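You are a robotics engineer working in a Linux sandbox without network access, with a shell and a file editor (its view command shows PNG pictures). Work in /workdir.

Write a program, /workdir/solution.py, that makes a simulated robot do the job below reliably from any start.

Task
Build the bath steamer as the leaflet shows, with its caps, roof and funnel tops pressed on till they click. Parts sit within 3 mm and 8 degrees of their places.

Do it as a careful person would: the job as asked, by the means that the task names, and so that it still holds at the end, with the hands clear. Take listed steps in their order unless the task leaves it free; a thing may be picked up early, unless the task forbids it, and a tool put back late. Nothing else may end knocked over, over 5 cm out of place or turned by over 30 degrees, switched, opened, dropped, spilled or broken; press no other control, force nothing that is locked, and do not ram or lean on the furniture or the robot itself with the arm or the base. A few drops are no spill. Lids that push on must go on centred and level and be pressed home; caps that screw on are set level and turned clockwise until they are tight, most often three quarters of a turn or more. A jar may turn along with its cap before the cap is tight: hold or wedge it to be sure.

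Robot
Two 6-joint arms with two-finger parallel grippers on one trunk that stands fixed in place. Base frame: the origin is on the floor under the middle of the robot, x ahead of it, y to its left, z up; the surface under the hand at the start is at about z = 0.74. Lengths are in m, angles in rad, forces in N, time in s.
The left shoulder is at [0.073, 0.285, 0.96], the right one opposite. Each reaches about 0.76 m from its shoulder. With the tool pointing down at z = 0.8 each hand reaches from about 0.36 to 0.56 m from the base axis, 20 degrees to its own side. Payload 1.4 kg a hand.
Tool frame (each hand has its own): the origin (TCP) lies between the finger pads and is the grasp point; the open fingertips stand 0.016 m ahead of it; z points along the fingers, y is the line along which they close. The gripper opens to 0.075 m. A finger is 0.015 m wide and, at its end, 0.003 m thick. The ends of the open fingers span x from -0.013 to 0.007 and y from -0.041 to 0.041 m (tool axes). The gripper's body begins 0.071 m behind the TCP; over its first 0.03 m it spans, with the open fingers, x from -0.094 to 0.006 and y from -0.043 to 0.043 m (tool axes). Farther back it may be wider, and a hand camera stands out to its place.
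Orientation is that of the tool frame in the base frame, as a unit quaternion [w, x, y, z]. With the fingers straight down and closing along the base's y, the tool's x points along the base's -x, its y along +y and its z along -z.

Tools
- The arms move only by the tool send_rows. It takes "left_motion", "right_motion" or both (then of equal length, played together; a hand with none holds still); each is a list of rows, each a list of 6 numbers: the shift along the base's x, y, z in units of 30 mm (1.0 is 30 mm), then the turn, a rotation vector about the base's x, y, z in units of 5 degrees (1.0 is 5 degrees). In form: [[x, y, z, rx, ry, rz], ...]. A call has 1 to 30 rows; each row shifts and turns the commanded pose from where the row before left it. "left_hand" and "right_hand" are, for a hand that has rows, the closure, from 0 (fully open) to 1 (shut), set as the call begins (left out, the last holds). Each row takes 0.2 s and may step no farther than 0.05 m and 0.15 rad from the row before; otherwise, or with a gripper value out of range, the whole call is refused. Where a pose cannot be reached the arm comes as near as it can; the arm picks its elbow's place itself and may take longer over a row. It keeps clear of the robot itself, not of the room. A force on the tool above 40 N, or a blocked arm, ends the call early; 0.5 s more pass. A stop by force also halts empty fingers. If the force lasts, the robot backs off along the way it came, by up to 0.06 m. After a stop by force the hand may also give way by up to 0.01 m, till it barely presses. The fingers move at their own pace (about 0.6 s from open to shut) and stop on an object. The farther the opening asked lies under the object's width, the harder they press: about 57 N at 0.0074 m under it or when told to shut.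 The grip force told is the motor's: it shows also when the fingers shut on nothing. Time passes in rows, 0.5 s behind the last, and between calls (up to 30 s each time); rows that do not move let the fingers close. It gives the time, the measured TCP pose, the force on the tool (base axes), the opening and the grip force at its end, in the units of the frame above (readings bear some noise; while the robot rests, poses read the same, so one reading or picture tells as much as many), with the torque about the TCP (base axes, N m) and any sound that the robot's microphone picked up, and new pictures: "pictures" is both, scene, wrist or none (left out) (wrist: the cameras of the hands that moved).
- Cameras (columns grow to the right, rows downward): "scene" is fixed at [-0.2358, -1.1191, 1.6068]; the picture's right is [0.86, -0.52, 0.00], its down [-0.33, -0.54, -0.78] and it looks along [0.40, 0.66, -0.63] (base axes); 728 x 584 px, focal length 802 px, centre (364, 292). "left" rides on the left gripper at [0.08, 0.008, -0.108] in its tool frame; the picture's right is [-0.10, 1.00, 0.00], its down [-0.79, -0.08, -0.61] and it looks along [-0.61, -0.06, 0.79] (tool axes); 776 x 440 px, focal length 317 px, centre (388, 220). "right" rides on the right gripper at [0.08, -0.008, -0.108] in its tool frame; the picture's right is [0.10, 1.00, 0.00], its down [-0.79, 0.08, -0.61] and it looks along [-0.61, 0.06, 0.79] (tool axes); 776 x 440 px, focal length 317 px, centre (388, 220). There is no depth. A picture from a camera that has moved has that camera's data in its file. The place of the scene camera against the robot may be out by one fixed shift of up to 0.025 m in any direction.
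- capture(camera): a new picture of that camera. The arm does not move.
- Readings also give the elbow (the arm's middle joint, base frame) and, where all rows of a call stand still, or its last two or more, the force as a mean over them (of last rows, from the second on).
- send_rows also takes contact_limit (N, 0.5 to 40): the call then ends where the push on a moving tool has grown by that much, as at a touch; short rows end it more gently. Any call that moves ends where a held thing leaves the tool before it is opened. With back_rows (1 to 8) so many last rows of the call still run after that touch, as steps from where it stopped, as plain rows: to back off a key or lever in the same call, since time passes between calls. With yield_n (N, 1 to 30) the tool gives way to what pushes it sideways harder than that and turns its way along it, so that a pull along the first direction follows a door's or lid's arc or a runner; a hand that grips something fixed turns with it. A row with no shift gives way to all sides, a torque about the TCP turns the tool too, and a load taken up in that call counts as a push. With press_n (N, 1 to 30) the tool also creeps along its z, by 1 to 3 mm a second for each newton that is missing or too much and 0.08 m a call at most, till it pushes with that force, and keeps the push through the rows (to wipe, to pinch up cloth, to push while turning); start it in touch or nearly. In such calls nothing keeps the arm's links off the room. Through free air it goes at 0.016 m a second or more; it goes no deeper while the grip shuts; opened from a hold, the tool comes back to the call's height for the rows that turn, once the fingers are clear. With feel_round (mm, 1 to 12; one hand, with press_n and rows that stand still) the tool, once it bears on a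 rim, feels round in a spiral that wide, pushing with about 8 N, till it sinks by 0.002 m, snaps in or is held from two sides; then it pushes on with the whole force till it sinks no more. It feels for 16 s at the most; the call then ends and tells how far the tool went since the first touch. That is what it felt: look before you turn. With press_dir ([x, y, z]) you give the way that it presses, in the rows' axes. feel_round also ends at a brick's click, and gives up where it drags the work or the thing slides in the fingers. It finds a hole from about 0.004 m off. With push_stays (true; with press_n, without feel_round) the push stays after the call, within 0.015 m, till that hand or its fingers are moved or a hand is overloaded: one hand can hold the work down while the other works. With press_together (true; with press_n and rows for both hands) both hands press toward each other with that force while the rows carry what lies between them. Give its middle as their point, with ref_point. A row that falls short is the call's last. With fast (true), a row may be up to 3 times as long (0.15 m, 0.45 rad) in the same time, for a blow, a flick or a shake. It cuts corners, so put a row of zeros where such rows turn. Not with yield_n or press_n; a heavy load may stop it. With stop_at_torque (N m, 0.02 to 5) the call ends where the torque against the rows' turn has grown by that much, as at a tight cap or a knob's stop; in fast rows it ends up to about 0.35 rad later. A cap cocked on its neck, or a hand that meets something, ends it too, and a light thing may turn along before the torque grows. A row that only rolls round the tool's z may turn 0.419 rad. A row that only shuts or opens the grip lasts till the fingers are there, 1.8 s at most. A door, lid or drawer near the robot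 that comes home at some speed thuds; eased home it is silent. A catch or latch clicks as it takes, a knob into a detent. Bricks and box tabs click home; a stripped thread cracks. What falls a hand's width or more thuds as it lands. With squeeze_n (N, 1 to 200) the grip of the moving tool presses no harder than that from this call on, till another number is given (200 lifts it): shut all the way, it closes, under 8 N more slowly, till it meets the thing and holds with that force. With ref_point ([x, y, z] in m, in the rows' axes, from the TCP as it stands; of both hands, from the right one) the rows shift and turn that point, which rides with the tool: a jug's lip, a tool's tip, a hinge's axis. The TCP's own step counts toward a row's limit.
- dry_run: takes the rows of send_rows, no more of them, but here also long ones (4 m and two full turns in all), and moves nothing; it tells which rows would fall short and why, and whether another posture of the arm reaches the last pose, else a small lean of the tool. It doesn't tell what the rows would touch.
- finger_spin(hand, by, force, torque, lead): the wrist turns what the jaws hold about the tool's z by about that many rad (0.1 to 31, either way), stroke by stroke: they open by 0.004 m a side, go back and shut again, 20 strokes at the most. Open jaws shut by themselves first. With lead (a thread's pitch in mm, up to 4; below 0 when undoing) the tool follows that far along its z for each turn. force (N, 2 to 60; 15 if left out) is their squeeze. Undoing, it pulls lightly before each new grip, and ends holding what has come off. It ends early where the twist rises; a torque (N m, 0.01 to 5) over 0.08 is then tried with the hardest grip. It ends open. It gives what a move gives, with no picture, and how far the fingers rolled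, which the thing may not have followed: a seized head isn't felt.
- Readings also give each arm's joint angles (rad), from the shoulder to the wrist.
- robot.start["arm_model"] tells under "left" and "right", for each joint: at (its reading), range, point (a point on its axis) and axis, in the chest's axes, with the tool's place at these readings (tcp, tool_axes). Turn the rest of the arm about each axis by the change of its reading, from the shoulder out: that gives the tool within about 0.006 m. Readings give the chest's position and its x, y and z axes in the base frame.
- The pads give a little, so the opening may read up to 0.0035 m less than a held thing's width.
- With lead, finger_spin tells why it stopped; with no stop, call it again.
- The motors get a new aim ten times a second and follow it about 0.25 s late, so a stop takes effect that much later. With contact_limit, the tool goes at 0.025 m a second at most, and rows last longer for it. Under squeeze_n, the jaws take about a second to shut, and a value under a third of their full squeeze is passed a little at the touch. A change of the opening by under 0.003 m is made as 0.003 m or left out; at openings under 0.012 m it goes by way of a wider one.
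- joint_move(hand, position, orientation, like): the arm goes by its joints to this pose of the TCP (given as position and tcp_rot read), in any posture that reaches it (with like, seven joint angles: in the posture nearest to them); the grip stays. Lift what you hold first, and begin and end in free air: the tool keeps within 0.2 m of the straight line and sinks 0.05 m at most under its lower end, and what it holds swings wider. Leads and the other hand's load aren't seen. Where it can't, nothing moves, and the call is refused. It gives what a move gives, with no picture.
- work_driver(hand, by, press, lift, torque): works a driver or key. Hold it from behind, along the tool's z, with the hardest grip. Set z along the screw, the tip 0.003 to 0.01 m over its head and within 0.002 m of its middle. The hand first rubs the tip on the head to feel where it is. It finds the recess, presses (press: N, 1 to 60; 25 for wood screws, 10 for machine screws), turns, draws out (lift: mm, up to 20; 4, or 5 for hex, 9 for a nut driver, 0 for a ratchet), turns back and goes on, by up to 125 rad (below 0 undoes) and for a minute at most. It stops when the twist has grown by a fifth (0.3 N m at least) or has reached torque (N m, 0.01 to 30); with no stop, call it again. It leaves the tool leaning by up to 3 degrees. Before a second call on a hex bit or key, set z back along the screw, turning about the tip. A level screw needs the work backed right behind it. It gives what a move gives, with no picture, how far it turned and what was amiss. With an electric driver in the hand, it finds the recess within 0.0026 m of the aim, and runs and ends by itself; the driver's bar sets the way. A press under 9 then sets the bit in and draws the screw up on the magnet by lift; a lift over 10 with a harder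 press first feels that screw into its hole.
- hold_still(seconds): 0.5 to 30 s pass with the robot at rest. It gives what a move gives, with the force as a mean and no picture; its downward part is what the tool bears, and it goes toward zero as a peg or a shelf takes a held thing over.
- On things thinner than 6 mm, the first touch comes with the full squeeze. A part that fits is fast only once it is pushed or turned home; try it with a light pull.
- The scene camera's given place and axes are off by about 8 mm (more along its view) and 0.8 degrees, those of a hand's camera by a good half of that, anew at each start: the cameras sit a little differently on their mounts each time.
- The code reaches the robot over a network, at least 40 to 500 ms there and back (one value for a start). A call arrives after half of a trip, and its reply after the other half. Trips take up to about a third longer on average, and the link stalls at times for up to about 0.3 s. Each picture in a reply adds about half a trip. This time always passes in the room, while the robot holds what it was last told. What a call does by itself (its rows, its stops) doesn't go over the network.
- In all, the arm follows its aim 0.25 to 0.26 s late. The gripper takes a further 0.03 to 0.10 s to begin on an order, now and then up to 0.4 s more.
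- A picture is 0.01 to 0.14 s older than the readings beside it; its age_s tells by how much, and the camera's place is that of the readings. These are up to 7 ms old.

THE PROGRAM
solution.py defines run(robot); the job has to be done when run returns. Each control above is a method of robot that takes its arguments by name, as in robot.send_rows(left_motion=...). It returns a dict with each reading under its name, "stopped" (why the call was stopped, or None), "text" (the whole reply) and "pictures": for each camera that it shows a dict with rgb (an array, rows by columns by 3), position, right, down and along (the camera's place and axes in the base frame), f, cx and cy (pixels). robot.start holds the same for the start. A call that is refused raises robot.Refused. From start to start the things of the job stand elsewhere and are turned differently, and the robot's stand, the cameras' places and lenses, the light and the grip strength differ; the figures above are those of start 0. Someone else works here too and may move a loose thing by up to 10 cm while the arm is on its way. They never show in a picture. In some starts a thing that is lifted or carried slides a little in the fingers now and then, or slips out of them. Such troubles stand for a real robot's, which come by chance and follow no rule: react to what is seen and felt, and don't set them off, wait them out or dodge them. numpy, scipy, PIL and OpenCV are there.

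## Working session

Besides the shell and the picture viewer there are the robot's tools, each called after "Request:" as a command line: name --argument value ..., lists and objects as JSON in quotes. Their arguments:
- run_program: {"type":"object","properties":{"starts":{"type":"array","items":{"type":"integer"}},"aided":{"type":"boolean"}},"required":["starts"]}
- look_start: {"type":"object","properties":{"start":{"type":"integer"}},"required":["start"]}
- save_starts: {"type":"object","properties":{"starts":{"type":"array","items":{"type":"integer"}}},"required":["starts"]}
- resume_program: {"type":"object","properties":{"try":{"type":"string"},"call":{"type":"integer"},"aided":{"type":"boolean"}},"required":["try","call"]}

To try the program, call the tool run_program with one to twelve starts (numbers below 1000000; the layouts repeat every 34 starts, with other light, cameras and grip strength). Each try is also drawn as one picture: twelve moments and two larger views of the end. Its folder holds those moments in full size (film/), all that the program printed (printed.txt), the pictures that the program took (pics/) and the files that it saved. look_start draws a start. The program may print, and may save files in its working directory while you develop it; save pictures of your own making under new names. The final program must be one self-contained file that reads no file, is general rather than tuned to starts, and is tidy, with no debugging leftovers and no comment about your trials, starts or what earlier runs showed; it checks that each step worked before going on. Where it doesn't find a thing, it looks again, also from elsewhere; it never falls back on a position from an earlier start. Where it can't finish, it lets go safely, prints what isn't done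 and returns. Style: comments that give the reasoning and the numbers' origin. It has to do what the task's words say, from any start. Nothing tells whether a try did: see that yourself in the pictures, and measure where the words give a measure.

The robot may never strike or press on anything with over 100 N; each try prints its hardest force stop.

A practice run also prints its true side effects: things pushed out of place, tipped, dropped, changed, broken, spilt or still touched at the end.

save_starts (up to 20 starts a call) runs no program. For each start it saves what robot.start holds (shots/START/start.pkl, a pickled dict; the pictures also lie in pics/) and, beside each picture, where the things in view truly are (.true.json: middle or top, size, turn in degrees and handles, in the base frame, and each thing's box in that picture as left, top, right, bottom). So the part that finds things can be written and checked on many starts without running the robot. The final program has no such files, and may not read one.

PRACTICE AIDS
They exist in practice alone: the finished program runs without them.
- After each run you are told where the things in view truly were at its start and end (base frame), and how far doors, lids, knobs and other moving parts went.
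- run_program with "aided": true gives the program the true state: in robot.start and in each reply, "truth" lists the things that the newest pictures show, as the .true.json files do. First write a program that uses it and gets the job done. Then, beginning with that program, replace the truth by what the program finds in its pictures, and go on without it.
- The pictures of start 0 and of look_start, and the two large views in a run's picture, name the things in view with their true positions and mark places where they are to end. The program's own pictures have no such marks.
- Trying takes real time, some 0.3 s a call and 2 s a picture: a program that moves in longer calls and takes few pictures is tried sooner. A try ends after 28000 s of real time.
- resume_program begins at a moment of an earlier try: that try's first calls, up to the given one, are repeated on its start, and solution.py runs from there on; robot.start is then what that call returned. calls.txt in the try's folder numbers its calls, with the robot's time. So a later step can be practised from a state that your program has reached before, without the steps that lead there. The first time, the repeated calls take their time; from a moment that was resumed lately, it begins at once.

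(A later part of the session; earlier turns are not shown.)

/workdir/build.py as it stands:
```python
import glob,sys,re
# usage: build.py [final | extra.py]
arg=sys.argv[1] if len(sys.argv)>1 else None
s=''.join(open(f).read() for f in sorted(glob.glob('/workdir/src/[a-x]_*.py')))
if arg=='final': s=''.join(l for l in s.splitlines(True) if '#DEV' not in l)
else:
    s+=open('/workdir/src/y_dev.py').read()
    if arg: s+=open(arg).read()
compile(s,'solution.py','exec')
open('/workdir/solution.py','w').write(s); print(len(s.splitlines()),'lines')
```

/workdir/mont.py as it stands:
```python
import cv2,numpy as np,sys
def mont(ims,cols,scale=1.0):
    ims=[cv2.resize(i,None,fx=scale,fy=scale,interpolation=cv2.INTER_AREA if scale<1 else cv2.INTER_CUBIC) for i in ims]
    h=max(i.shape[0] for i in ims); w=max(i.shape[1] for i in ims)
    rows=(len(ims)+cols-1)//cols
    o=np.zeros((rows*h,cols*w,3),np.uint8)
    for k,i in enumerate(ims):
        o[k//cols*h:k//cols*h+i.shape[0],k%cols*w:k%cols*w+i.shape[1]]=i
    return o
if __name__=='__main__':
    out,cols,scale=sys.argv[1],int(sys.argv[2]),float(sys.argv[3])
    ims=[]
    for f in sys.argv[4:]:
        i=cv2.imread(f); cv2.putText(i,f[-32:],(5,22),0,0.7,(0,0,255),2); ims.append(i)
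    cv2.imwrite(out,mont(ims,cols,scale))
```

Request:
resume_program --try "042_start325" --call 75

```text
start 325: the program ran to its end; ended at 410 s after 118 calls; force stops 0; side effects: none; picture: runs/045_start325/film.png
truly, at the start (base frame, m): steamer hull middle [0.503, -0.108, 0.806], turned -90.0 degrees; paddle wheel middle [0.725, 0.226, 0.766], turned -147.0 degrees; saloon middle [0.654, 0.038, 0.755], turned 76.0 degrees; upper deck middle [0.403, 0.271, 0.753], turned -90.0 degrees; wheelhouse middle [0.527, 0.172, 0.757], turned 101.0 degrees; lifebuoy middle [0.328, -0.132, 0.745], turned -69.0 degrees; red funnel ring middle [0.527, -0.413, 0.748], turned -115.0 degrees; blue funnel ring middle [0.669, -0.193, 0.748], turned -63.0 degrees; white funnel ring middle [0.318, -0.28, 0.748], turned -33.0 degrees; white funnel ring middle [0.665, -0.269, 0.748], turned -86.0 degrees; blue funnel ring middle [0.37, -0.201, 0.748], turned -41.0 degrees; red funnel ring middle [0.617, -0.086, 0.748], turned -157.0 degrees; toy captain middle [0.398, -0.407, 0.763], turned 102.0 degrees; toy sailor middle [0.374, 0.048, 0.763], turned -138.0 degrees; mast middle [0.58, -0.406, 0.788], turned -180.0 degrees; bearing cap middle [0.583, 0.257, 0.746], turned -119.0 degrees
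truly, at the end (base frame, m): steamer hull middle [0.494, -0.115, 0.806], turned -97.0 degrees; paddle wheel middle [0.514, 0.035, 0.78], turned 83.0 degrees; saloon middle [0.654, 0.038, 0.755], turned 77.0 degrees; upper deck middle [0.403, 0.271, 0.753], turned -90.0 degrees; wheelhouse middle [0.527, 0.172, 0.757], turned 101.0 degrees; lifebuoy middle [0.328, -0.132, 0.745], turned -69.0 degrees; red funnel ring middle [0.527, -0.413, 0.748], turned -115.0 degrees; blue funnel ring middle [0.669, -0.193, 0.748], turned -63.0 degrees; white funnel ring middle [0.318, -0.28, 0.748], turned -33.0 degrees; white funnel ring middle [0.665, -0.269, 0.748], turned -86.0 degrees; blue funnel ring middle [0.37, -0.201, 0.748], turned -41.0 degrees; red funnel ring middle [0.617, -0.086, 0.748], turned -157.0 degrees; toy captain middle [0.398, -0.407, 0.763], turned 102.0 degrees; toy sailor middle [0.374, 0.048, 0.763], turned -138.0 degrees; mast middle [0.58, -0.406, 0.788], turned -180.0 degrees; bearing cap middle [0.476, 0.039, 0.792], turned 151.0 degrees
.00
  home? [ 0.3  0.4  0.6 -0.  -0.2 -0.2] 0.62
found cap 0.90 [551.5 213.3 751.3] 0.00
  sits [ 0.4 -1.  -0.  16.7 -1.3 -0.1] 0
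deck votes 142.02
  look 108 lifebuoy:0.43
inspect wheel [ 0.5  0.2  0.  -0.  -0.4 -0. ] 0
cap left 2.02 True call 108 [22, 22]
deck votes 185.60
deck votes 207.40
  at [-0.1 -0.   1.   0.2 -0.1  0.1] [-0.2  0.1  0.1]
  width 21.60 22.60 [-2.7 -0.3  0.6]
  hold 0.86 [ 0.5 -0.  -0.2  0.  -0.1 -0. ] 
  hold 0.81 [ 0.1  0.  -0.1  0.  -0.  -0. ] 
  resettle [-1.8  0.6 -1.8] [0.6 0.2 0.6]
  resettle [-1.4 -0.2 -1. ] [ 3.8 -2.1 -0.2]
  h 7.00 [ 0.8 -0.2  1.7] [-1.9  0.5  0.4]
  h 4.50 [ 1.  -0.3  3.4] [0.9 0.4 0.3]
  h 2.00 [-0.4  0.  -0.3] [ 3.4 -2.7  0.1]
  h 0.00 [-0.4  0.1  1.1] [ 3.  -1.8  0.5]
  p -2.00 [ 0.6 -0.1  3.5] [-3.   1.5 -1.2] [-0.1  0.  -0. ]
  p -4.00 [ 0.2 -0.7  3.4] [ 1.8 -1.4  5.5] [-0.1  0.  -0. ]
  p -6.00 [ 0.2 -0.8  4.9] [-2.1  0.9  5.7] [-0.2 -0.1 -0.2]
  p -8.00 [ 0.7 -0.3  6.9] [-0.4 -1.3  7.7] [-0.1 -0.1 -0.2]
  p -10.00 [ 0.8 -0.8  8.4] [-2.   0.7  7.9] [-0.1 -0.1 -0. ]
  ! 139 {'heard': 'snap'}
  p -12.00 [0.9 0.  8.9] [ 0.3 -0.1 10.9] [-0.  -0.2  0.1]
  sits [ 2.5 -1.5 -0.3 -0.1  0.1 -0.7] 0
cap left 6.06 False call 142 [10, 0]
deck votes 217.66
deck votes 225.85
  at [-0.1 -0.7 -0.5 -0.   0.1  0. ] [-1.3 -0.2  0.8]
  width 11.20 11.50 [-2.   0.8 -0.3]
  hold 0.83 [-0.5 -0.2 -0.1  0.  -0.  -0. ] 
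  sits [ 0.1  0.1  0.1  0.1 -0.   1. ] 0
cap left 4.76 True call 159 [-40, 50]
deck votes 240.47
deck votes 279.24
  at [-0.3 -0.4 -0.5  0.2  0.1 -0.1] [-2.2 -1.   1. ]
  width 21.80 22.60 [-2.2 -0.5  0.5]
  hold 0.80 [ 1.  -0.1  0.1 -0.1 -0.   0.1] 
  hold 0.73 [ 0.  -0.1 -0.  -0.  -0.  -0. ] 
  resettle [ 0.2 -1.  -0.3] [-0.9  0.5 -0.3]
  h 7.00 [ 0.1 -0.2  0.5] [-0.9  0.9  0.9]
  h 4.50 [ 0.5 -0.7  0.5] [-0.7  1.2  1.2]
  h 2.00 [-0.3 -0.6  0.4] [0.5 0.8 1. ]
  h 0.00 [-0.9 -0.6  0.6] [0.5 0.  1.3]
  p -2.00 [ 0.1 -0.4  2.5] [-0.4  0.   2.9] [-0.2 -0.2  0. ]
  p -4.00 [ 1.3 -0.5  3.9] [-1.5  0.1  4.4] [-0.2 -0.6  0.3]
  p -6.00 [ 2.3 -0.   5.9] [-1.3  0.5  5.2] [-0.2 -0.7  0.3]
  p -8.00 [ 2.5 -0.4  7.5] [-1.   0.5  5.3] [ 0.  -1.   0.4]
  p -10.00 [ 3.2 -0.2  9. ] [-2.9  2.7  6.7] [-0.  -1.   0.2]
  p -12.00 [ 3.8 -0.  10.6] [-3.   2.5  7.1] [ 0.1 -0.8  0.3]
  p -14.00 [ 3.2 -0.9 12.4] [-3.1  2.2  9.3] [-0.  -0.7  0.2]
  p -16.00 [ 4.  -0.  14.3] [-2.3  0.   9.3] [-0.1 -0.9  0.4]
  ! 189 {'heard': 'snap'}
  p -18.00 [ 2.8 -0.5 15.4] [-2.1  2.2 10.8] [-0.3 -0.9  0.2]
  sits [ 2.6  0.2 -0.1  0.  -0.1 -0.3] 0
```

```bash
cd /workdir && head -40 runs/045_start325/printed.txt; ls runs/045_start325/ runs/045_start325/pics | grep -v json | tr '\n' ' '; python3 mont.py /tmp/a.jpg 3 0.7 $(ls runs/045_start325/pics/*left.png | head -12)
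```

```text
opening 21.80
shifted hull [-2.9 -6.   0.3  0.2 -0.2 -3.1]
shifted wheel [ 0.4  4.5  4.1  3.4 -4.   7.7]
shifted red ring [-11.8  -1.4  -4.1   1.1   0.5   7.5]
deck votes 119.73
  look 78 cap:0.00
  look 79 lifebuoy:0.48
inspect wheel [ 0.3  5.4  4.9 -0.4 -4.9  8.1] 0
wheel left 7.33 True call 79 [20, 15]
lost cap
glimpse cap 0.70 [603.8  18.  740. ] 1.00
  look 80 cap:0.00
  at [-0.8  0.2 -0.6  0.1  0.3 -0.4] [ 1.8 -0.2  0.4]
  width 52.40 51.60 [-3.5  1.9  0.2]
  hold 0.78 [-0.4  0.3  0.4 -0.7  0.1 -0.1] 
shifted hull [ 1.7  3.8  0.2 -0.2  0.   0.7]
found cap 0.89 [564.3 111.9 751.3] 0.00
  hold 0.78 [ 0.  -0.   0.1  0.   0.1  0.1] 
  look 89 cap:0.00
  resettle [ 0.7 -0.5  1.9] [-0.1  0.4 -0.3]
  h 16.70 [-0.  -0.4 -0.3] [ 0.8 -0.7  0.5]
  h 14.20 [ 0.2 -0.9 -0. ] [ 0.2  0.4 -0.7]
  h 11.70 [ 0.1  0.4 -0.8] [-3.6  1.6 -0.5]
  h 8.70 [-0.5 -0.3 -1.2] [ 1.1 -0.3 -0.7]
  h -3.00 [-0.5  0.3  2.4] [0.6 0.1 5.5]
  hold 0.69 [-0.1  0.   0.  -0.1 -0.1  0.2] 
lost cap
glimpse cap 0.86 [552.7 220.4 751.3] 0.00
  look 102 saloon:0.45 cap:0.00
  home? [ 0.3  0.4  0.6 -0.  -0.2 -0.2] 0.62
found cap 0.90 [551.5 213.3 751.3] 0.00
  sits [ 0.4 -1.  -0.  16.7 -1.3 -0.1] 0
deck votes 142.02
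  look 108 lifebuoy:0.43
inspect wheel [ 0.5  0.2  0.  -0.  -0.4 -0. ] 0
cap left 2.02 True call 108 [22, 22]
deck votes 185.60
deck votes 207.40
  at [-0.1 -0.   1.   0.2 -0.1  0.1] [-0.2  0.1  0.1]
  width 21.60 22.60 [-2.7 -0.3  0.6]
runs/045_start325/: c0079.pkl c0108.pkl c0142.pkl c0159.pkl calls.txt film film.png l0076.jpg l0077.jpg l0078.jpg l0079.jpg l0080.jpg l0081.jpg l0088.jpg l0089.jpg l0102.jpg l0105.jpg l0106.jpg l0107.jpg l0108.jpg l0109.jpg l0110.jpg l0117.jpg l0118.jpg l0142.jpg l0143.jpg l0144.jpg l0151.jpg l0159.jpg l0160.jpg l0161.jpg l0168.jpg l0169.jpg l0192.jpg pics printed.txt sent.pkl solution.py  runs/045_start325/pics: 098_left.png 100_left.png 101_left.png 102_left.png 104_left.png 105_left.png 113_left.png 114_left.png 128_left.png 132_left.png 133_left.png 134_left.png 135_left.png 137_left.png 139_left.png 146_left.png 147_left.png 173_left.png 174_left.png 176_left.png 183_left.png 192_left.png 193_left.png 194_left.png 202_left.png 203_left.png 227_left.png 
```

View /tmp/a.jpg

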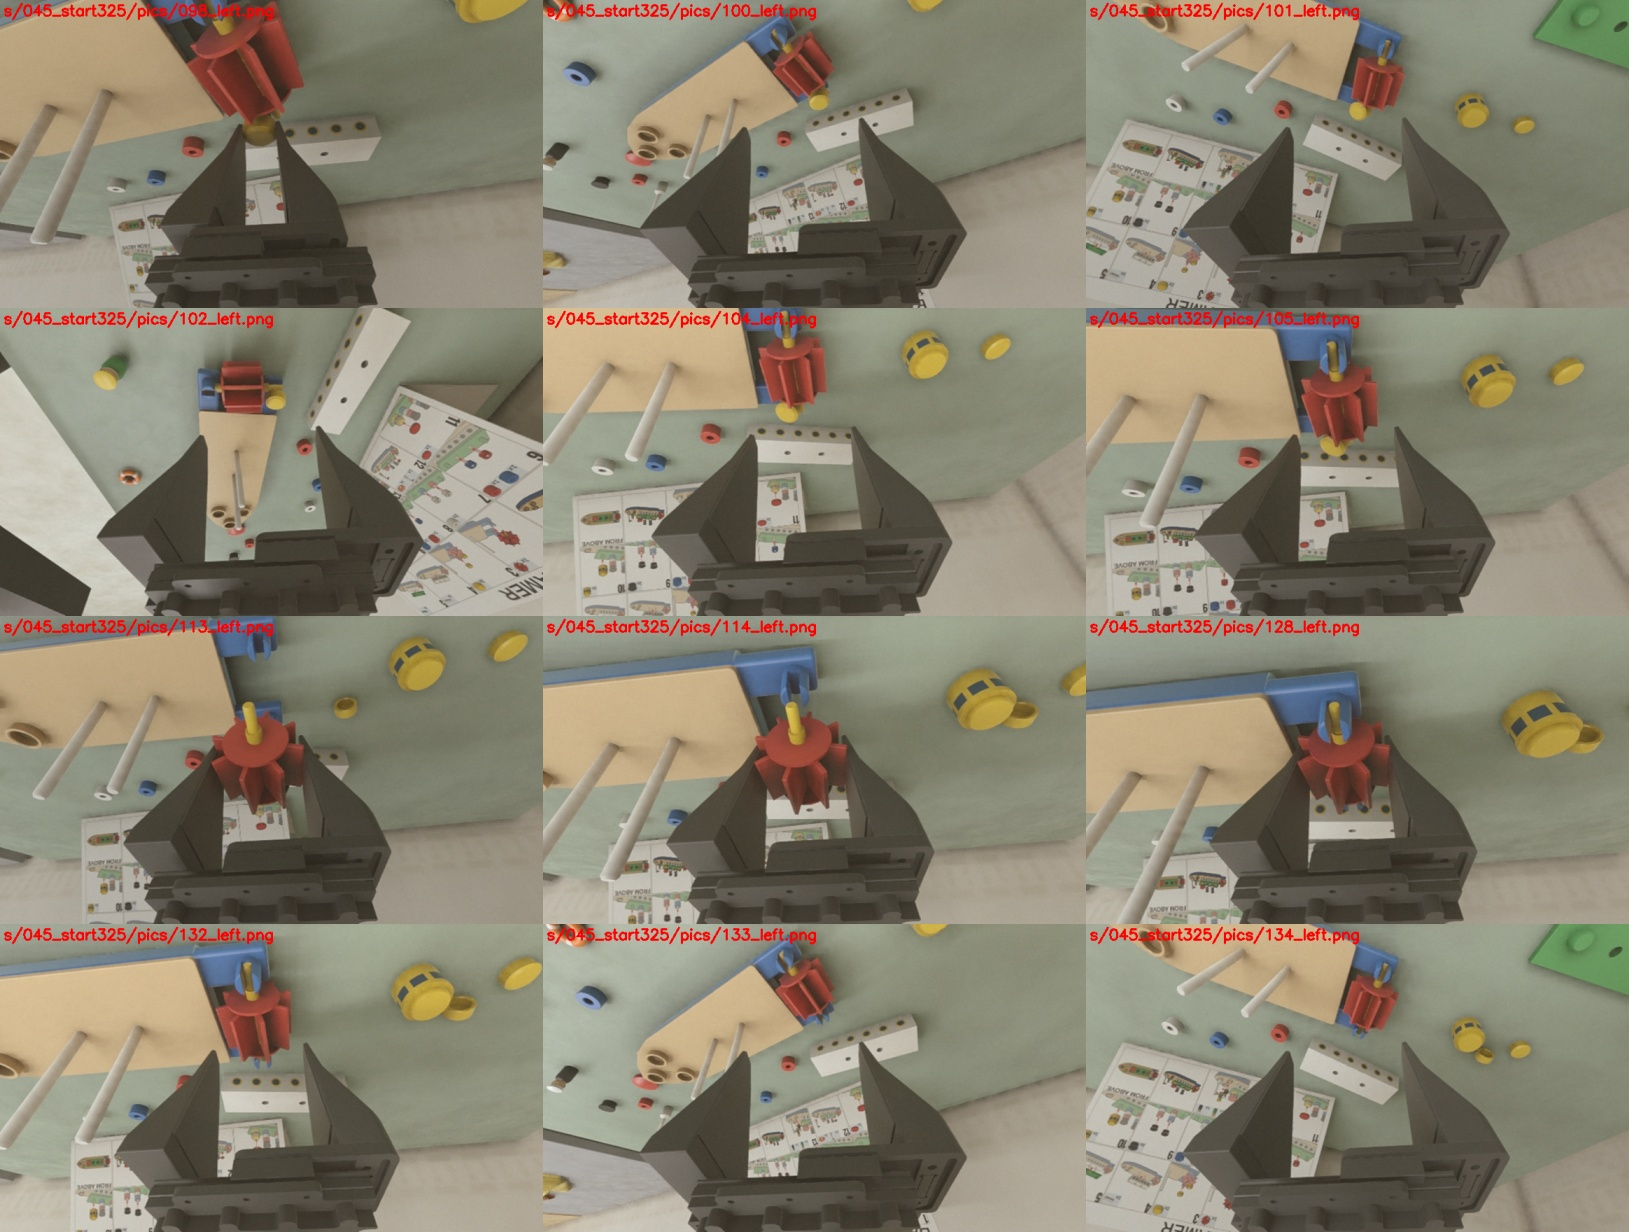

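```bash
cd /workdir && python3 build.py
```

```text
2240 lines
```

Request:
run_program --starts '[334,335,336,337,338,339,340,341,342,343,359,393]'

```text
start 334: the program ran to its end; ended at 1058 s after 520 calls; force stops 0; side effects: none; picture: runs/046_start334/film.png
truly, at the start (base frame, m): steamer hull middle [0.449, -0.137, 0.806], turned -90.0 degrees; paddle wheel middle [0.533, 0.177, 0.766], turned -57.0 degrees; saloon middle [0.469, 0.39, 0.755], turned -1.0 degrees; upper deck middle [0.333, 0.141, 0.753], turned -83.0 degrees; wheelhouse middle [0.259, 0.13, 0.757], turned 93.0 degrees; lifebuoy middle [0.459, 0.073, 0.745], turned -111.0 degrees; red funnel ring middle [0.327, -0.328, 0.748], turned 155.0 degrees; blue funnel ring middle [0.445, -0.457, 0.748], turned -37.0 degrees; white funnel ring middle [0.318, -0.584, 0.748], turned 103.0 degrees; white funnel ring middle [0.404, -0.513, 0.748], turned 77.0 degrees; blue funnel ring middle [0.345, -0.434, 0.748], turned 133.0 degrees; red funnel ring middle [0.292, -0.46, 0.748], turned -36.0 degrees; toy captain middle [0.601, -0.103, 0.763], turned -89.0 degrees; toy sailor middle [0.54, -0.33, 0.763], turned 118.0 degrees; mast middle [0.317, -0.024, 0.788], turned 88.0 degrees; bearing cap middle [0.341, -0.088, 0.746], turned -20.0 degrees
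truly, at the end (base frame, m): steamer hull middle [0.446, -0.135, 0.806], turned -92.0 degrees; paddle wheel middle [0.452, 0.016, 0.78], turned -92.0 degrees; saloon middle [0.447, -0.107, 0.791], turned -92.0 degrees; upper deck middle [0.447, -0.11, 0.819], turned -93.0 degrees; wheelhouse middle [0.444, -0.172, 0.832], turned 80.0 degrees; lifebuoy middle [0.451, -0.043, 0.82], turned -108.0 degrees; red funnel ring middle [0.449, -0.082, 0.823], turned -72.0 degrees; blue funnel ring middle [0.448, -0.081, 0.855], turned 169.0 degrees; white funnel ring middle [0.448, -0.082, 0.839], turned 14.0 degrees; red funnel ring middle [0.446, -0.131, 0.855], turned 78.0 degrees; toy captain middle [0.419, -0.226, 0.799], turned -157.0 degrees; toy sailor middle [0.465, -0.227, 0.799], turned -120.0 degrees; mast middle [0.441, -0.257, 0.824], turned -90.0 degrees; bearing cap middle [0.49, 0.015, 0.792], turned -141.0 degrees; bearing cap middle [0.414, 0.018, 0.792], turned 100.0 degrees; wheelhouse roof middle [0.444, -0.172, 0.851], turned -177.0 degrees
Setback: the red ring isn't where it was.

start 335: the program ran to its end; ended at 1183 s after 643 calls; force stops 0; side effects: none; picture: runs/046_start335/film.png
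truly, at the start (base frame, m): steamer hull middle [0.545, -0.16, 0.806], turned -91.0 degrees; paddle wheel middle [0.67, 0.171, 0.766], turned -82.0 degrees; saloon middle [0.689, 0.022, 0.755], turned -42.0 degrees; upper deck middle [0.418, -0.011, 0.753], turned -109.0 degrees; wheelhouse middle [0.728, -0.213, 0.757], turned -128.0 degrees; lifebuoy middle [0.446, -0.384, 0.745], turned -71.0 degrees; red funnel ring middle [0.453, -0.294, 0.748], turned 59.0 degrees; blue funnel ring middle [0.416, -0.464, 0.748], turned -167.0 degrees; white funnel ring middle [0.541, -0.501, 0.748], turned -54.0 degrees; white funnel ring middle [0.715, -0.341, 0.748], turned -112.0 degrees; blue funnel ring middle [0.391, -0.259, 0.748], turned 45.0 degrees; red funnel ring middle [0.648, -0.263, 0.748], turned -173.0 degrees; toy captain middle [0.481, -0.512, 0.763], turned 103.0 degrees; toy sailor middle [0.74, -0.51, 0.763], turned -20.0 degrees; mast middle [0.381, -0.144, 0.788], turned 36.0 degrees; bearing cap middle [0.529, 0.242, 0.746], turned -151.0 degrees
truly, at the end (base frame, m): steamer hull middle [0.55, -0.157, 0.806], turned -94.0 degrees; paddle wheel middle [0.56, -0.007, 0.78], turned 87.0 degrees; saloon middle [0.552, -0.13, 0.791], turned 87.0 degrees; upper deck middle [0.552, -0.132, 0.819], turned -94.0 degrees; wheelhouse middle [0.549, -0.195, 0.832], turned -161.0 degrees; lifebuoy middle [0.557, -0.066, 0.82], turned -169.0 degrees; red funnel ring middle [0.554, -0.104, 0.823], turned 165.0 degrees; blue funnel ring middle [0.551, -0.154, 0.823], turned 11.0 degrees; white funnel ring middle [0.554, -0.104, 0.839], turned -70.0 degrees; white funnel ring middle [0.551, -0.154, 0.839], turned -33.0 degrees; blue funnel ring middle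 [0.553, -0.105, 0.855], turned 120.0 degrees; red funnel ring middle [0.55, -0.154, 0.855], turned -174.0 degrees; toy captain middle [0.522, -0.248, 0.799], turned -172.0 degrees; toy sailor middle [0.568, -0.25, 0.799], turned 132.0 degrees; mast middle [0.543, -0.281, 0.824], turned -95.0 degrees; bearing cap middle [0.597, -0.009, 0.792], turned -80.0 degrees
Setback: the saloon isn't where it was.

start 336: the program ran to its end; ended at 1018 s after 509 calls; force stops 0; side effects: none; picture: runs/046_start336/film.png
truly, at the start (base frame, m): steamer hull middle [0.433, -0.108, 0.806], turned -96.0 degrees; paddle wheel middle [0.557, 0.222, 0.766], turned 16.0 degrees; saloon middle [0.48, 0.341, 0.755], turned 9.0 degrees; upper deck middle [0.282, 0.028, 0.753], turned 100.0 degrees; wheelhouse middle [0.3, -0.257, 0.757], turned -75.0 degrees; lifebuoy middle [0.277, -0.46, 0.745], turned -88.0 degrees; red funnel ring middle [0.592, -0.048, 0.748], turned 146.0 degrees; blue funnel ring middle [0.505, -0.519, 0.748], turned -140.0 degrees; white funnel ring middle [0.224, -0.449, 0.748], turned -99.0 degrees; white funnel ring middle [0.607, -0.362, 0.748], turned 143.0 degrees; blue funnel ring middle [0.331, -0.111, 0.748], turned -105.0 degrees; red funnel ring middle [0.466, -0.375, 0.748], turned -13.0 degrees; toy captain middle [0.237, -0.231, 0.763], turned -105.0 degrees; toy sailor middle [0.347, -0.406, 0.763], turned -136.0 degrees; mast middle [0.536, -0.318, 0.788], turned 4.0 degrees; bearing cap middle [0.445, 0.178, 0.746], turned -172.0 degrees
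truly, at the end (base frame, m): steamer hull middle [0.433, -0.106, 0.806], turned -96.0 degrees; paddle wheel middle [0.451, 0.044, 0.78], turned -96.0 degrees; saloon middle [0.437, -0.078, 0.791], turned -96.0 degrees; upper deck middle [0.436, -0.081, 0.819], turned -95.0 degrees; wheelhouse middle [0.431, -0.144, 0.832], turned 113.0 degrees; lifebuoy middle [0.442, -0.014, 0.82], turned -67.0 degrees; red funnel ring middle [0.434, -0.103, 0.855], turned 58.0 degrees; blue funnel ring middle [0.439, -0.053, 0.855], turned 38.0 degrees; white funnel ring middle [0.44, -0.053, 0.839], turned -8.0 degrees; white funnel ring middle [0.434, -0.103, 0.839], turned 161.0 degrees; blue funnel ring middle [0.434, -0.103, 0.823], turned 154.0 degrees; red funnel ring middle [0.44, -0.053, 0.823], turned 143.0 degrees; toy captain middle [0.401, -0.195, 0.799], turned -71.0 degrees; toy sailor middle [0.446, -0.2, 0.799], turned -149.0 degrees; mast middle [0.42, -0.228, 0.824], turned -95.0 degrees; bearing cap middle [0.412, 0.048, 0.792], turned -62.0 degrees

start 337: the program ran to its end; ended at 1200 s after 573 calls; force stops 0; side effects: none; picture: runs/046_start337/film.png
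truly, at the start (base frame, m): steamer hull middle [0.453, -0.098, 0.806], turned -89.0 degrees; paddle wheel middle [0.589, 0.048, 0.766], turned -180.0 degrees; saloon middle [0.56, 0.216, 0.755], turned 85.0 degrees; upper deck middle [0.31, 0.214, 0.753], turned 78.0 degrees; wheelhouse middle [0.326, -0.328, 0.757], turned 63.0 degrees; lifebuoy middle [0.331, 0.052, 0.745], turned 88.0 degrees; red funnel ring middle [0.475, -0.372, 0.748], turned 60.0 degrees; blue funnel ring middle [0.576, -0.307, 0.748], turned 29.0 degrees; white funnel ring middle [0.408, -0.34, 0.748], turned -132.0 degrees; white funnel ring middle [0.302, -0.413, 0.748], turned 26.0 degrees; blue funnel ring middle [0.271, -0.346, 0.748], turned -73.0 degrees; red funnel ring middle [0.316, -0.267, 0.748], turned -69.0 degrees; toy captain middle [0.57, -0.177, 0.763], turned -51.0 degrees; toy sailor middle [0.731, -0.373, 0.763], turned 158.0 degrees; mast middle [0.383, -0.554, 0.788], turned -179.0 degrees; bearing cap middle [0.294, -0.07, 0.746], turned -71.0 degrees
truly, at the end (base frame, m): steamer hull middle [0.453, -0.097, 0.806], turned -90.0 degrees; saloon middle [0.454, -0.07, 0.791], turned 90.0 degrees; upper deck middle [0.454, -0.072, 0.819], turned -90.0 degrees; wheelhouse middle [0.454, -0.135, 0.832], turned -113.0 degrees; red funnel ring middle [0.454, -0.094, 0.855], turned -171.0 degrees; blue funnel ring middle [0.453, -0.044, 0.855], turned 19.0 degrees; white funnel ring middle [0.453, -0.044, 0.839], turned 134.0 degrees; white funnel ring middle [0.453, -0.094, 0.839], turned 176.0 degrees; blue funnel ring middle [0.454, -0.094, 0.823], turned 66.0 degrees; red funnel ring middle [0.454, -0.044, 0.823], turned 39.0 degrees; toy captain middle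 [0.431, -0.189, 0.799], turned -41.0 degrees; toy sailor middle [0.477, -0.19, 0.799], turned 172.0 degrees; mast middle [0.454, -0.221, 0.824], turned -90.0 degrees; wheelhouse roof middle [0.454, -0.135, 0.851], turned -138.0 degrees; funnel top middle [0.453, -0.044, 0.872], turned -56.0 degrees; funnel top middle [0.453, -0.094, 0.872], turned 64.0 degrees

start 338: the program ran to its end; ended at 1096 s after 529 calls; force stops 0; side effects: none; picture: runs/046_start338/film.png
truly, at the start (base frame, m): steamer hull middle [0.453, -0.208, 0.806], turned -90.0 degrees; paddle wheel middle [0.454, 0.069, 0.766], turned -116.0 degrees; saloon middle [0.682, 0.153, 0.755], turned -150.0 degrees; upper deck middle [0.3, -0.034, 0.753], turned 128.0 degrees; wheelhouse middle [0.563, -0.124, 0.757], turned 68.0 degrees; lifebuoy middle [0.542, -0.274, 0.745], turned -8.0 degrees; red funnel ring middle [0.325, -0.56, 0.748], turned 83.0 degrees; blue funnel ring middle [0.402, -0.608, 0.748], turned 112.0 degrees; white funnel ring middle [0.342, -0.386, 0.748], turned -28.0 degrees; white funnel ring middle [0.455, -0.652, 0.748], turned -49.0 degrees; blue funnel ring middle [0.549, -0.362, 0.748], turned 32.0 degrees; red funnel ring middle [0.278, -0.418, 0.748], turned 78.0 degrees; toy captain middle [0.389, -0.468, 0.763], turned 161.0 degrees; toy sailor middle [0.321, -0.33, 0.763], turned 114.0 degrees; mast middle [0.477, -0.528, 0.788], turned 108.0 degrees; bearing cap middle [0.603, 0.008, 0.746], turned 12.0 degrees
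truly, at the end (base frame, m): steamer hull middle [0.446, -0.207, 0.806], turned -96.0 degrees; paddle wheel middle [0.461, -0.057, 0.78], turned -96.0 degrees; saloon middle [0.449, -0.179, 0.791], turned 85.0 degrees; upper deck middle [0.449, -0.182, 0.819], turned -95.0 degrees; wheelhouse middle [0.443, -0.245, 0.832], turned 108.0 degrees; lifebuoy middle [0.455, -0.115, 0.82], turned 50.0 degrees; red funnel ring middle [0.447, -0.203, 0.855], turned 119.0 degrees; blue funnel ring middle [0.451, -0.153, 0.855], turned -65.0 degrees; white funnel ring middle [0.452, -0.153, 0.839], turned -81.0 degrees; white funnel ring middle [0.447, -0.203, 0.839], turned -79.0 degrees; blue funnel ring middle [0.446, -0.203, 0.823], turned 169.0 degrees; red funnel ring middle [0.452, -0.153, 0.823], turned 159.0 degrees; toy captain middle [0.415, -0.296, 0.799], turned 65.0 degrees; toy sailor middle [0.46, -0.3, 0.799], turned -124.0 degrees; mast middle [0.434, -0.329, 0.824], turned -94.0 degrees; bearing cap middle [0.423, -0.053, 0.792], turned -2.0 degrees
Setback: the cap isn't where it was.
Setback: the saloon slipped out of the fingers.

start 339: the program ran to its end; ended at 1271 s after 612 calls; force stops 0; side effects: none; picture: runs/046_start339/film.png
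truly, at the start (base frame, m): steamer hull middle [0.553, -0.208, 0.806], turned -90.0 degrees; paddle wheel middle [0.504, 0.051, 0.766], turned 172.0 degrees; saloon middle [0.623, 0.293, 0.755], turned -132.0 degrees; upper deck middle [0.397, 0.001, 0.753], turned 77.0 degrees; wheelhouse middle [0.375, -0.428, 0.757], turned -15.0 degrees; lifebuoy middle [0.5, -0.428, 0.745], turned 2.0 degrees; red funnel ring middle [0.415, -0.153, 0.748], turned -38.0 degrees; blue funnel ring middle [0.463, -0.575, 0.748], turned -22.0 degrees; white funnel ring middle [0.705, -0.353, 0.748], turned -107.0 degrees; white funnel ring middle [0.377, -0.305, 0.748], turned -110.0 degrees; blue funnel ring middle [0.452, -0.355, 0.748], turned -6.0 degrees; red funnel ring middle [0.561, -0.428, 0.748], turned 23.0 degrees; toy captain middle [0.441, -0.228, 0.763], turned -153.0 degrees; toy sailor middle [0.473, -0.18, 0.763], turned -13.0 degrees; mast middle [0.585, -0.497, 0.788], turned -20.0 degrees; bearing cap middle [0.666, -0.058, 0.746], turned 51.0 degrees
truly, at the end (base frame, m): steamer hull middle [0.548, -0.201, 0.806], turned -97.0 degrees; paddle wheel middle [0.565, -0.051, 0.78], turned 83.0 degrees; saloon middle [0.551, -0.173, 0.791], turned 83.0 degrees; upper deck middle [0.552, -0.176, 0.819], turned -96.0 degrees; wheelhouse middle [0.545, -0.239, 0.832], turned 13.0 degrees; lifebuoy middle [0.559, -0.109, 0.82], turned -136.0 degrees; red funnel ring middle [0.555, -0.148, 0.823], turned 4.0 degrees; white funnel ring middle [0.549, -0.198, 0.839], turned -68.0 degrees; white funnel ring middle [0.555, -0.148, 0.839], turned 172.0 degrees; blue funnel ring middle [0.555, -0.148, 0.855], turned 68.0 degrees; red funnel ring middle [0.548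, -0.198, 0.855], turned 12.0 degrees; toy captain middle [0.515, -0.29, 0.799], turned -114.0 degrees; toy sailor middle [0.561, -0.295, 0.799], turned 83.0 degrees; mast middle [0.534, -0.323, 0.824], turned -97.0 degrees; bearing cap middle [0.528, -0.046, 0.792], turned 52.0 degrees; bearing cap middle [0.604, -0.055, 0.792], turned -82.0 degrees

start 340: the program ran to its end; ended at 1014 s after 522 calls; force stops 0; side effects: none; picture: runs/046_start340/film.png
truly, at the start (base frame, m): steamer hull middle [0.371, -0.192, 0.806], turned -91.0 degrees; paddle wheel middle [0.3, 0.052, 0.766], turned -79.0 degrees; saloon middle [0.51, 0.072, 0.755], turned -103.0 degrees; upper deck middle [0.285, 0.21, 0.753], turned 140.0 degrees; wheelhouse middle [0.265, -0.218, 0.757], turned 24.0 degrees; lifebuoy middle [0.481, -0.363, 0.745], turned -177.0 degrees; red funnel ring middle [0.212, -0.296, 0.748], turned 99.0 degrees; blue funnel ring middle [0.273, -0.401, 0.748], turned -9.0 degrees; white funnel ring middle [0.468, -0.064, 0.748], turned 37.0 degrees; white funnel ring middle [0.293, -0.494, 0.748], turned 63.0 degrees; blue funnel ring middle [0.569, -0.233, 0.748], turned 34.0 degrees; red funnel ring middle [0.492, -0.443, 0.748], turned -118.0 degrees; toy captain middle [0.194, -0.563, 0.763], turned 11.0 degrees; toy sailor middle [0.491, -0.284, 0.763], turned 21.0 degrees; mast middle [0.346, -0.494, 0.788], turned -87.0 degrees; bearing cap middle [0.404, 0.23, 0.746], turned 113.0 degrees
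truly, at the end (base frame, m): steamer hull middle [0.372, -0.192, 0.806], turned -91.0 degrees; paddle wheel middle [0.374, -0.042, 0.78], turned -91.0 degrees; saloon middle [0.373, -0.164, 0.791], turned -91.0 degrees; upper deck middle [0.373, -0.167, 0.819], turned -91.0 degrees; wheelhouse middle [0.371, -0.23, 0.832], turned -113.0 degrees; lifebuoy middle [0.374, -0.1, 0.82], turned -109.0 degrees; red funnel ring middle [0.373, -0.139, 0.823], turned -44.0 degrees; toy captain middle [0.348, -0.284, 0.799], turned -17.0 degrees; toy sailor middle [0.393, -0.285, 0.799], turned -80.0 degrees; mast middle [0.369, -0.316, 0.824], turned -91.0 degrees; bearing cap middle [0.337, -0.041, 0.792], turned -45.0 degrees; wheelhouse roof middle [0.371, -0.23, 0.851], turned 156.0 degrees; funnel top middle [0.373, -0.139, 0.872], turned -41.0 degrees

start 341: the program ran to its end; ended at 1069 s after 490 calls; force stops 0; side effects: none; picture: runs/046_start341/film.png
truly, at the start (base frame, m): steamer hull middle [0.399, -0.069, 0.806], turned -92.0 degrees; saloon middle [0.487, 0.299, 0.755], turned 178.0 degrees; upper deck middle [0.294, 0.31, 0.753], turned 84.0 degrees; wheelhouse middle [0.311, 0.158, 0.757], turned 2.0 degrees; lifebuoy middle [0.514, -0.387, 0.745], turned -38.0 degrees; red funnel ring middle [0.307, -0.174, 0.748], turned 57.0 degrees; blue funnel ring middle [0.491, -0.217, 0.748], turned -94.0 degrees; white funnel ring middle [0.251, -0.217, 0.748], turned 116.0 degrees; white funnel ring middle [0.504, -0.109, 0.748], turned -3.0 degrees; blue funnel ring middle [0.234, -0.052, 0.748], turned -99.0 degrees; red funnel ring middle [0.456, -0.267, 0.748], turned 81.0 degrees; toy captain middle [0.37, -0.282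, 0.763], turned -151.0 degrees; toy sailor middle [0.302, -0.005, 0.763], turned -162.0 degrees; mast middle [0.5, -0.447, 0.788], turned 180.0 degrees; bearing cap middle [0.505, 0.223, 0.746], turned 149.0 degrees; bearing cap middle [0.31, 0.077, 0.746], turned -173.0 degrees
truly, at the end (base frame, m): steamer hull middle [0.399, -0.069, 0.806], turned -92.0 degrees; paddle wheel middle [0.405, 0.082, 0.78], turned 88.0 degrees; saloon middle [0.4, -0.041, 0.791], turned 88.0 degrees; upper deck middle [0.4, -0.045, 0.819], turned -93.0 degrees; wheelhouse middle [0.396, -0.108, 0.832], turned 128.0 degrees; lifebuoy middle [0.404, 0.022, 0.82], turned -30.0 degrees; red funnel ring middle [0.402, -0.016, 0.823], turned -30.0 degrees; blue funnel ring middle [0.399, -0.066, 0.823], turned -178.0 degrees; white funnel ring middle [0.399, -0.066, 0.839], turned 96.0 degrees; white funnel ring middle [0.402, -0.016, 0.839], turned -95.0 degrees; blue funnel ring middle [0.402, -0.016, 0.855], turned -41.0 degrees; red funnel ring middle [0.398, -0.066, 0.855], turned -169.0 degrees; toy captain middle [0.372, -0.16, 0.799], turned 77.0 degrees; mast middle [0.394, -0.191, 0.824], turned -92.0 degrees; bearing cap middle [0.367, 0.083, 0.792], turned -113.0 degrees; bearing cap middle [0.443, 0.08, 0.792], turned 137.0 degrees

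start 342: the program ran to its end; ended at 1153 s after 574 calls; force stops 0; side effects: none; picture: runs/046_start342/film.png
truly, at the start (base frame, m): steamer hull middle [0.4, -0.128, 0.806], turned 91.0 degrees; paddle wheel middle [0.507, -0.171, 0.766], turned 167.0 degrees; saloon middle [0.522, 0.121, 0.755], turned 178.0 degrees; upper deck middle [0.31, 0.158, 0.753], turned 54.0 degrees; wheelhouse middle [0.502, -0.061, 0.757], turned -24.0 degrees; lifebuoy middle [0.335, -0.406, 0.745], turned 67.0 degrees; red funnel ring middle [0.422, -0.579, 0.748], turned 134.0 degrees; blue funnel ring middle [0.569, -0.356, 0.748], turned 164.0 degrees; white funnel ring middle [0.292, -0.303, 0.748], turned -8.0 degrees; white funnel ring middle [0.596, -0.282, 0.748], turned 42.0 degrees; blue funnel ring middle [0.268, -0.541, 0.748], turned -75.0 degrees; red funnel ring middle [0.675, -0.51, 0.748], turned -176.0 degrees; toy captain middle [0.517, -0.302, 0.763], turned 101.0 degrees; toy sailor middle [0.426, -0.372, 0.763], turned -80.0 degrees; mast middle [0.263, -0.142, 0.788], turned -65.0 degrees; bearing cap middle [0.469, 0.222, 0.746], turned -140.0 degrees
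truly, at the end (base frame, m): steamer hull middle [0.398, -0.127, 0.806], turned 92.0 degrees; paddle wheel middle [0.404, -0.278, 0.78], turned -89.0 degrees; saloon middle [0.4, -0.155, 0.791], turned 92.0 degrees; upper deck middle [0.399, -0.152, 0.819], turned 92.0 degrees; wheelhouse middle [0.396, -0.089, 0.832], turned 128.0 degrees; white funnel ring middle [0.398, -0.13, 0.839], turned 149.0 degrees; red funnel ring middle [0.399, -0.13, 0.855], turned -52.0 degrees; toy captain middle [0.418, -0.033, 0.799], turned -14.0 degrees; toy sailor middle [0.373, -0.035, 0.799], turned -165.0 degrees; mast middle [0.395, -0.004, 0.824], turned 92.0 degrees; bearing cap middle [0.365, -0.279, 0.792], turned -165.0 degrees; bearing cap middle [0.441, -0.276, 0.792], turned 17.0 degrees; wheelhouse roof middle [0.396, -0.089, 0.851], turned 27.0 degrees; funnel top middle [0.4, -0.18, 0.872], turned -121.0 degrees; funnel top middle [0.398, -0.13, 0.872], turned -105.0 degrees

start 343: the program ran to its end; ended at 1263 s after 535 calls; force stops 0; side effects: none; picture: runs/046_start343/film.png
truly, at the start (base frame, m): steamer hull middle [0.512, -0.226, 0.806], turned -91.0 degrees; paddle wheel middle [0.508, 0.043, 0.766], turned -158.0 degrees; saloon middle [0.651, 0.09, 0.755], turned 179.0 degrees; upper deck middle [0.374, 0.149, 0.753], turned -120.0 degrees; wheelhouse middle [0.306, -0.075, 0.757], turned -37.0 degrees; lifebuoy middle [0.316, -0.291, 0.745], turned -64.0 degrees; red funnel ring middle [0.548, -0.557, 0.748], turned -85.0 degrees; blue funnel ring middle [0.481, -0.462, 0.748], turned -18.0 degrees; white funnel ring middle [0.488, -0.624, 0.748], turned -141.0 degrees; white funnel ring middle [0.325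, -0.638, 0.748], turned -68.0 degrees; blue funnel ring middle [0.406, -0.198, 0.748], turned -56.0 degrees; red funnel ring middle [0.417, -0.635, 0.748], turned 174.0 degrees; toy captain middle [0.416, -0.443, 0.763], turned 21.0 degrees; toy sailor middle [0.346, -0.537, 0.763], turned -169.0 degrees; mast middle [0.368, -0.262, 0.788], turned -77.0 degrees; bearing cap middle [0.383, -0.074, 0.746], turned 180.0 degrees
truly, at the end (base frame, m): steamer hull middle [0.511, -0.225, 0.806], turned -93.0 degrees; paddle wheel middle [0.518, -0.075, 0.78], turned -93.0 degrees; saloon middle [0.513, -0.197, 0.791], turned -93.0 degrees; upper deck middle [0.512, -0.2, 0.819], turned -93.0 degrees; wheelhouse middle [0.509, -0.264, 0.832], turned 93.0 degrees; lifebuoy middle [0.516, -0.133, 0.82], turned -13.0 degrees; red funnel ring middle [0.511, -0.222, 0.855], turned -68.0 degrees; blue funnel ring middle [0.511, -0.222, 0.823], turned 113.0 degrees; white funnel ring middle [0.511, -0.222, 0.839], turned -94.0 degrees; white funnel ring middle [0.514, -0.172, 0.839], turned -123.0 degrees; blue funnel ring middle [0.514, -0.172, 0.855], turned 3.0 degrees; red funnel ring middle [0.514, -0.172, 0.823], turned -79.0 degrees; toy captain middle [0.484, -0.317, 0.799], turned 102.0 degrees; toy sailor middle [0.53, -0.319, 0.799], turned 159.0 degrees; mast middle [0.505, -0.349, 0.824], turned -92.0 degrees; bearing cap middle [0.556, -0.077, 0.792], turned -153.0 degrees

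start 359: the program ran to its end; ended at 1078 s after 577 calls; force stops 0; side effects: none; picture: runs/046_start359/film.png
truly, at the start (base frame, m): steamer hull middle [0.503, -0.108, 0.806], turned -90.0 degrees; paddle wheel middle [0.725, 0.226, 0.766], turned -147.0 degrees; saloon middle [0.654, 0.038, 0.755], turned 76.0 degrees; upper deck middle [0.403, 0.271, 0.753], turned -90.0 degrees; wheelhouse middle [0.527, 0.172, 0.757], turned 101.0 degrees; lifebuoy middle [0.328, -0.132, 0.745], turned -69.0 degrees; red funnel ring middle [0.527, -0.413, 0.748], turned -115.0 degrees; blue funnel ring middle [0.669, -0.193, 0.748], turned -63.0 degrees; white funnel ring middle [0.318, -0.28, 0.748], turned -33.0 degrees; white funnel ring middle [0.665, -0.269, 0.748], turned -86.0 degrees; blue funnel ring middle [0.37, -0.201, 0.748], turned -41.0 degrees; red funnel ring middle [0.617, -0.086, 0.748], turned -157.0 degrees; toy captain middle [0.398, -0.407, 0.763], turned 102.0 degrees; toy sailor middle [0.374, 0.048, 0.763], turned -138.0 degrees; mast middle [0.58, -0.406, 0.788], turned -180.0 degrees; bearing cap middle [0.583, 0.257, 0.746], turned -119.0 degrees
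truly, at the end (base frame, m): steamer hull middle [0.502, -0.107, 0.806], turned -92.0 degrees; paddle wheel middle [0.509, 0.043, 0.78], turned 88.0 degrees; saloon middle [0.504, -0.079, 0.791], turned 88.0 degrees; upper deck middle [0.504, -0.082, 0.819], turned -92.0 degrees; wheelhouse middle [0.502, -0.145, 0.832], turned 124.0 degrees; lifebuoy middle [0.507, -0.015, 0.82], turned -123.0 degrees; red funnel ring middle [0.505, -0.053, 0.823], turned -108.0 degrees; blue funnel ring middle [0.504, -0.053, 0.855], turned -85.0 degrees; white funnel ring middle [0.504, -0.053, 0.839], turned -124.0 degrees; white funnel ring middle [0.503, -0.103, 0.839], turned -92.0 degrees; blue funnel ring middle [0.503, -0.103, 0.823], turned 68.0 degrees; red funnel ring middle [0.503, -0.104, 0.855], turned 138.0 degrees; toy captain middle [0.476, -0.198, 0.799], turned 138.0 degrees; toy sailor middle [0.523, -0.2, 0.799], turned 132.0 degrees; mast middle [0.498, -0.229, 0.824], turned -92.0 degrees; bearing cap middle [0.546, 0.043, 0.792], turned -63.0 degrees

start 393: the program ran to its end; ended at 1124 s after 589 calls; force stops 0; side effects: none; picture: runs/046_start393/film.png
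truly, at the start (base frame, m): steamer hull middle [0.503, -0.108, 0.806], turned -90.0 degrees; paddle wheel middle [0.725, 0.226, 0.766], turned -147.0 degrees; saloon middle [0.654, 0.038, 0.755], turned 76.0 degrees; upper deck middle [0.403, 0.271, 0.753], turned -90.0 degrees; wheelhouse middle [0.527, 0.172, 0.757], turned 101.0 degrees; lifebuoy middle [0.328, -0.132, 0.745], turned -69.0 degrees; red funnel ring middle [0.527, -0.413, 0.748], turned -115.0 degrees; blue funnel ring middle [0.669, -0.193, 0.748], turned -63.0 degrees; white funnel ring middle [0.318, -0.28, 0.748], turned -33.0 degrees; white funnel ring middle [0.665, -0.269, 0.748], turned -86.0 degrees; blue funnel ring middle [0.37, -0.201, 0.748], turned -41.0 degrees; red funnel ring middle [0.617, -0.086, 0.748], turned -157.0 degrees; toy captain middle [0.398, -0.407, 0.763], turned 102.0 degrees; toy sailor middle [0.374, 0.048, 0.763], turned -138.0 degrees; mast middle [0.58, -0.406, 0.788], turned -180.0 degrees; bearing cap middle [0.583, 0.257, 0.746], turned -119.0 degrees
truly, at the end (base frame, m): steamer hull middle [0.505, -0.107, 0.806], turned -91.0 degrees; paddle wheel middle [0.509, 0.044, 0.78], turned 89.0 degrees; saloon middle [0.505, -0.079, 0.791], turned 89.0 degrees; upper deck middle [0.506, -0.082, 0.819], turned -89.0 degrees; wheelhouse middle [0.506, -0.145, 0.832], turned 121.0 degrees; lifebuoy middle [0.504, -0.015, 0.82], turned -110.0 degrees; red funnel ring middle [0.505, -0.053, 0.823], turned -76.0 degrees; blue funnel ring middle [0.505, -0.054, 0.855], turned -81.0 degrees; white funnel ring middle [0.505, -0.054, 0.839], turned -119.0 degrees; white funnel ring middle [0.506, -0.103, 0.839], turned -98.0 degrees; blue funnel ring middle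 [0.506, -0.103, 0.823], turned 65.0 degrees; red funnel ring middle [0.505, -0.103, 0.855], turned -135.0 degrees; toy captain middle [0.48, -0.198, 0.799], turned 138.0 degrees; toy sailor middle [0.527, -0.199, 0.799], turned 142.0 degrees; mast middle [0.503, -0.229, 0.824], turned -90.0 degrees; bearing cap middle [0.546, 0.044, 0.792], turned -62.0 degrees
```

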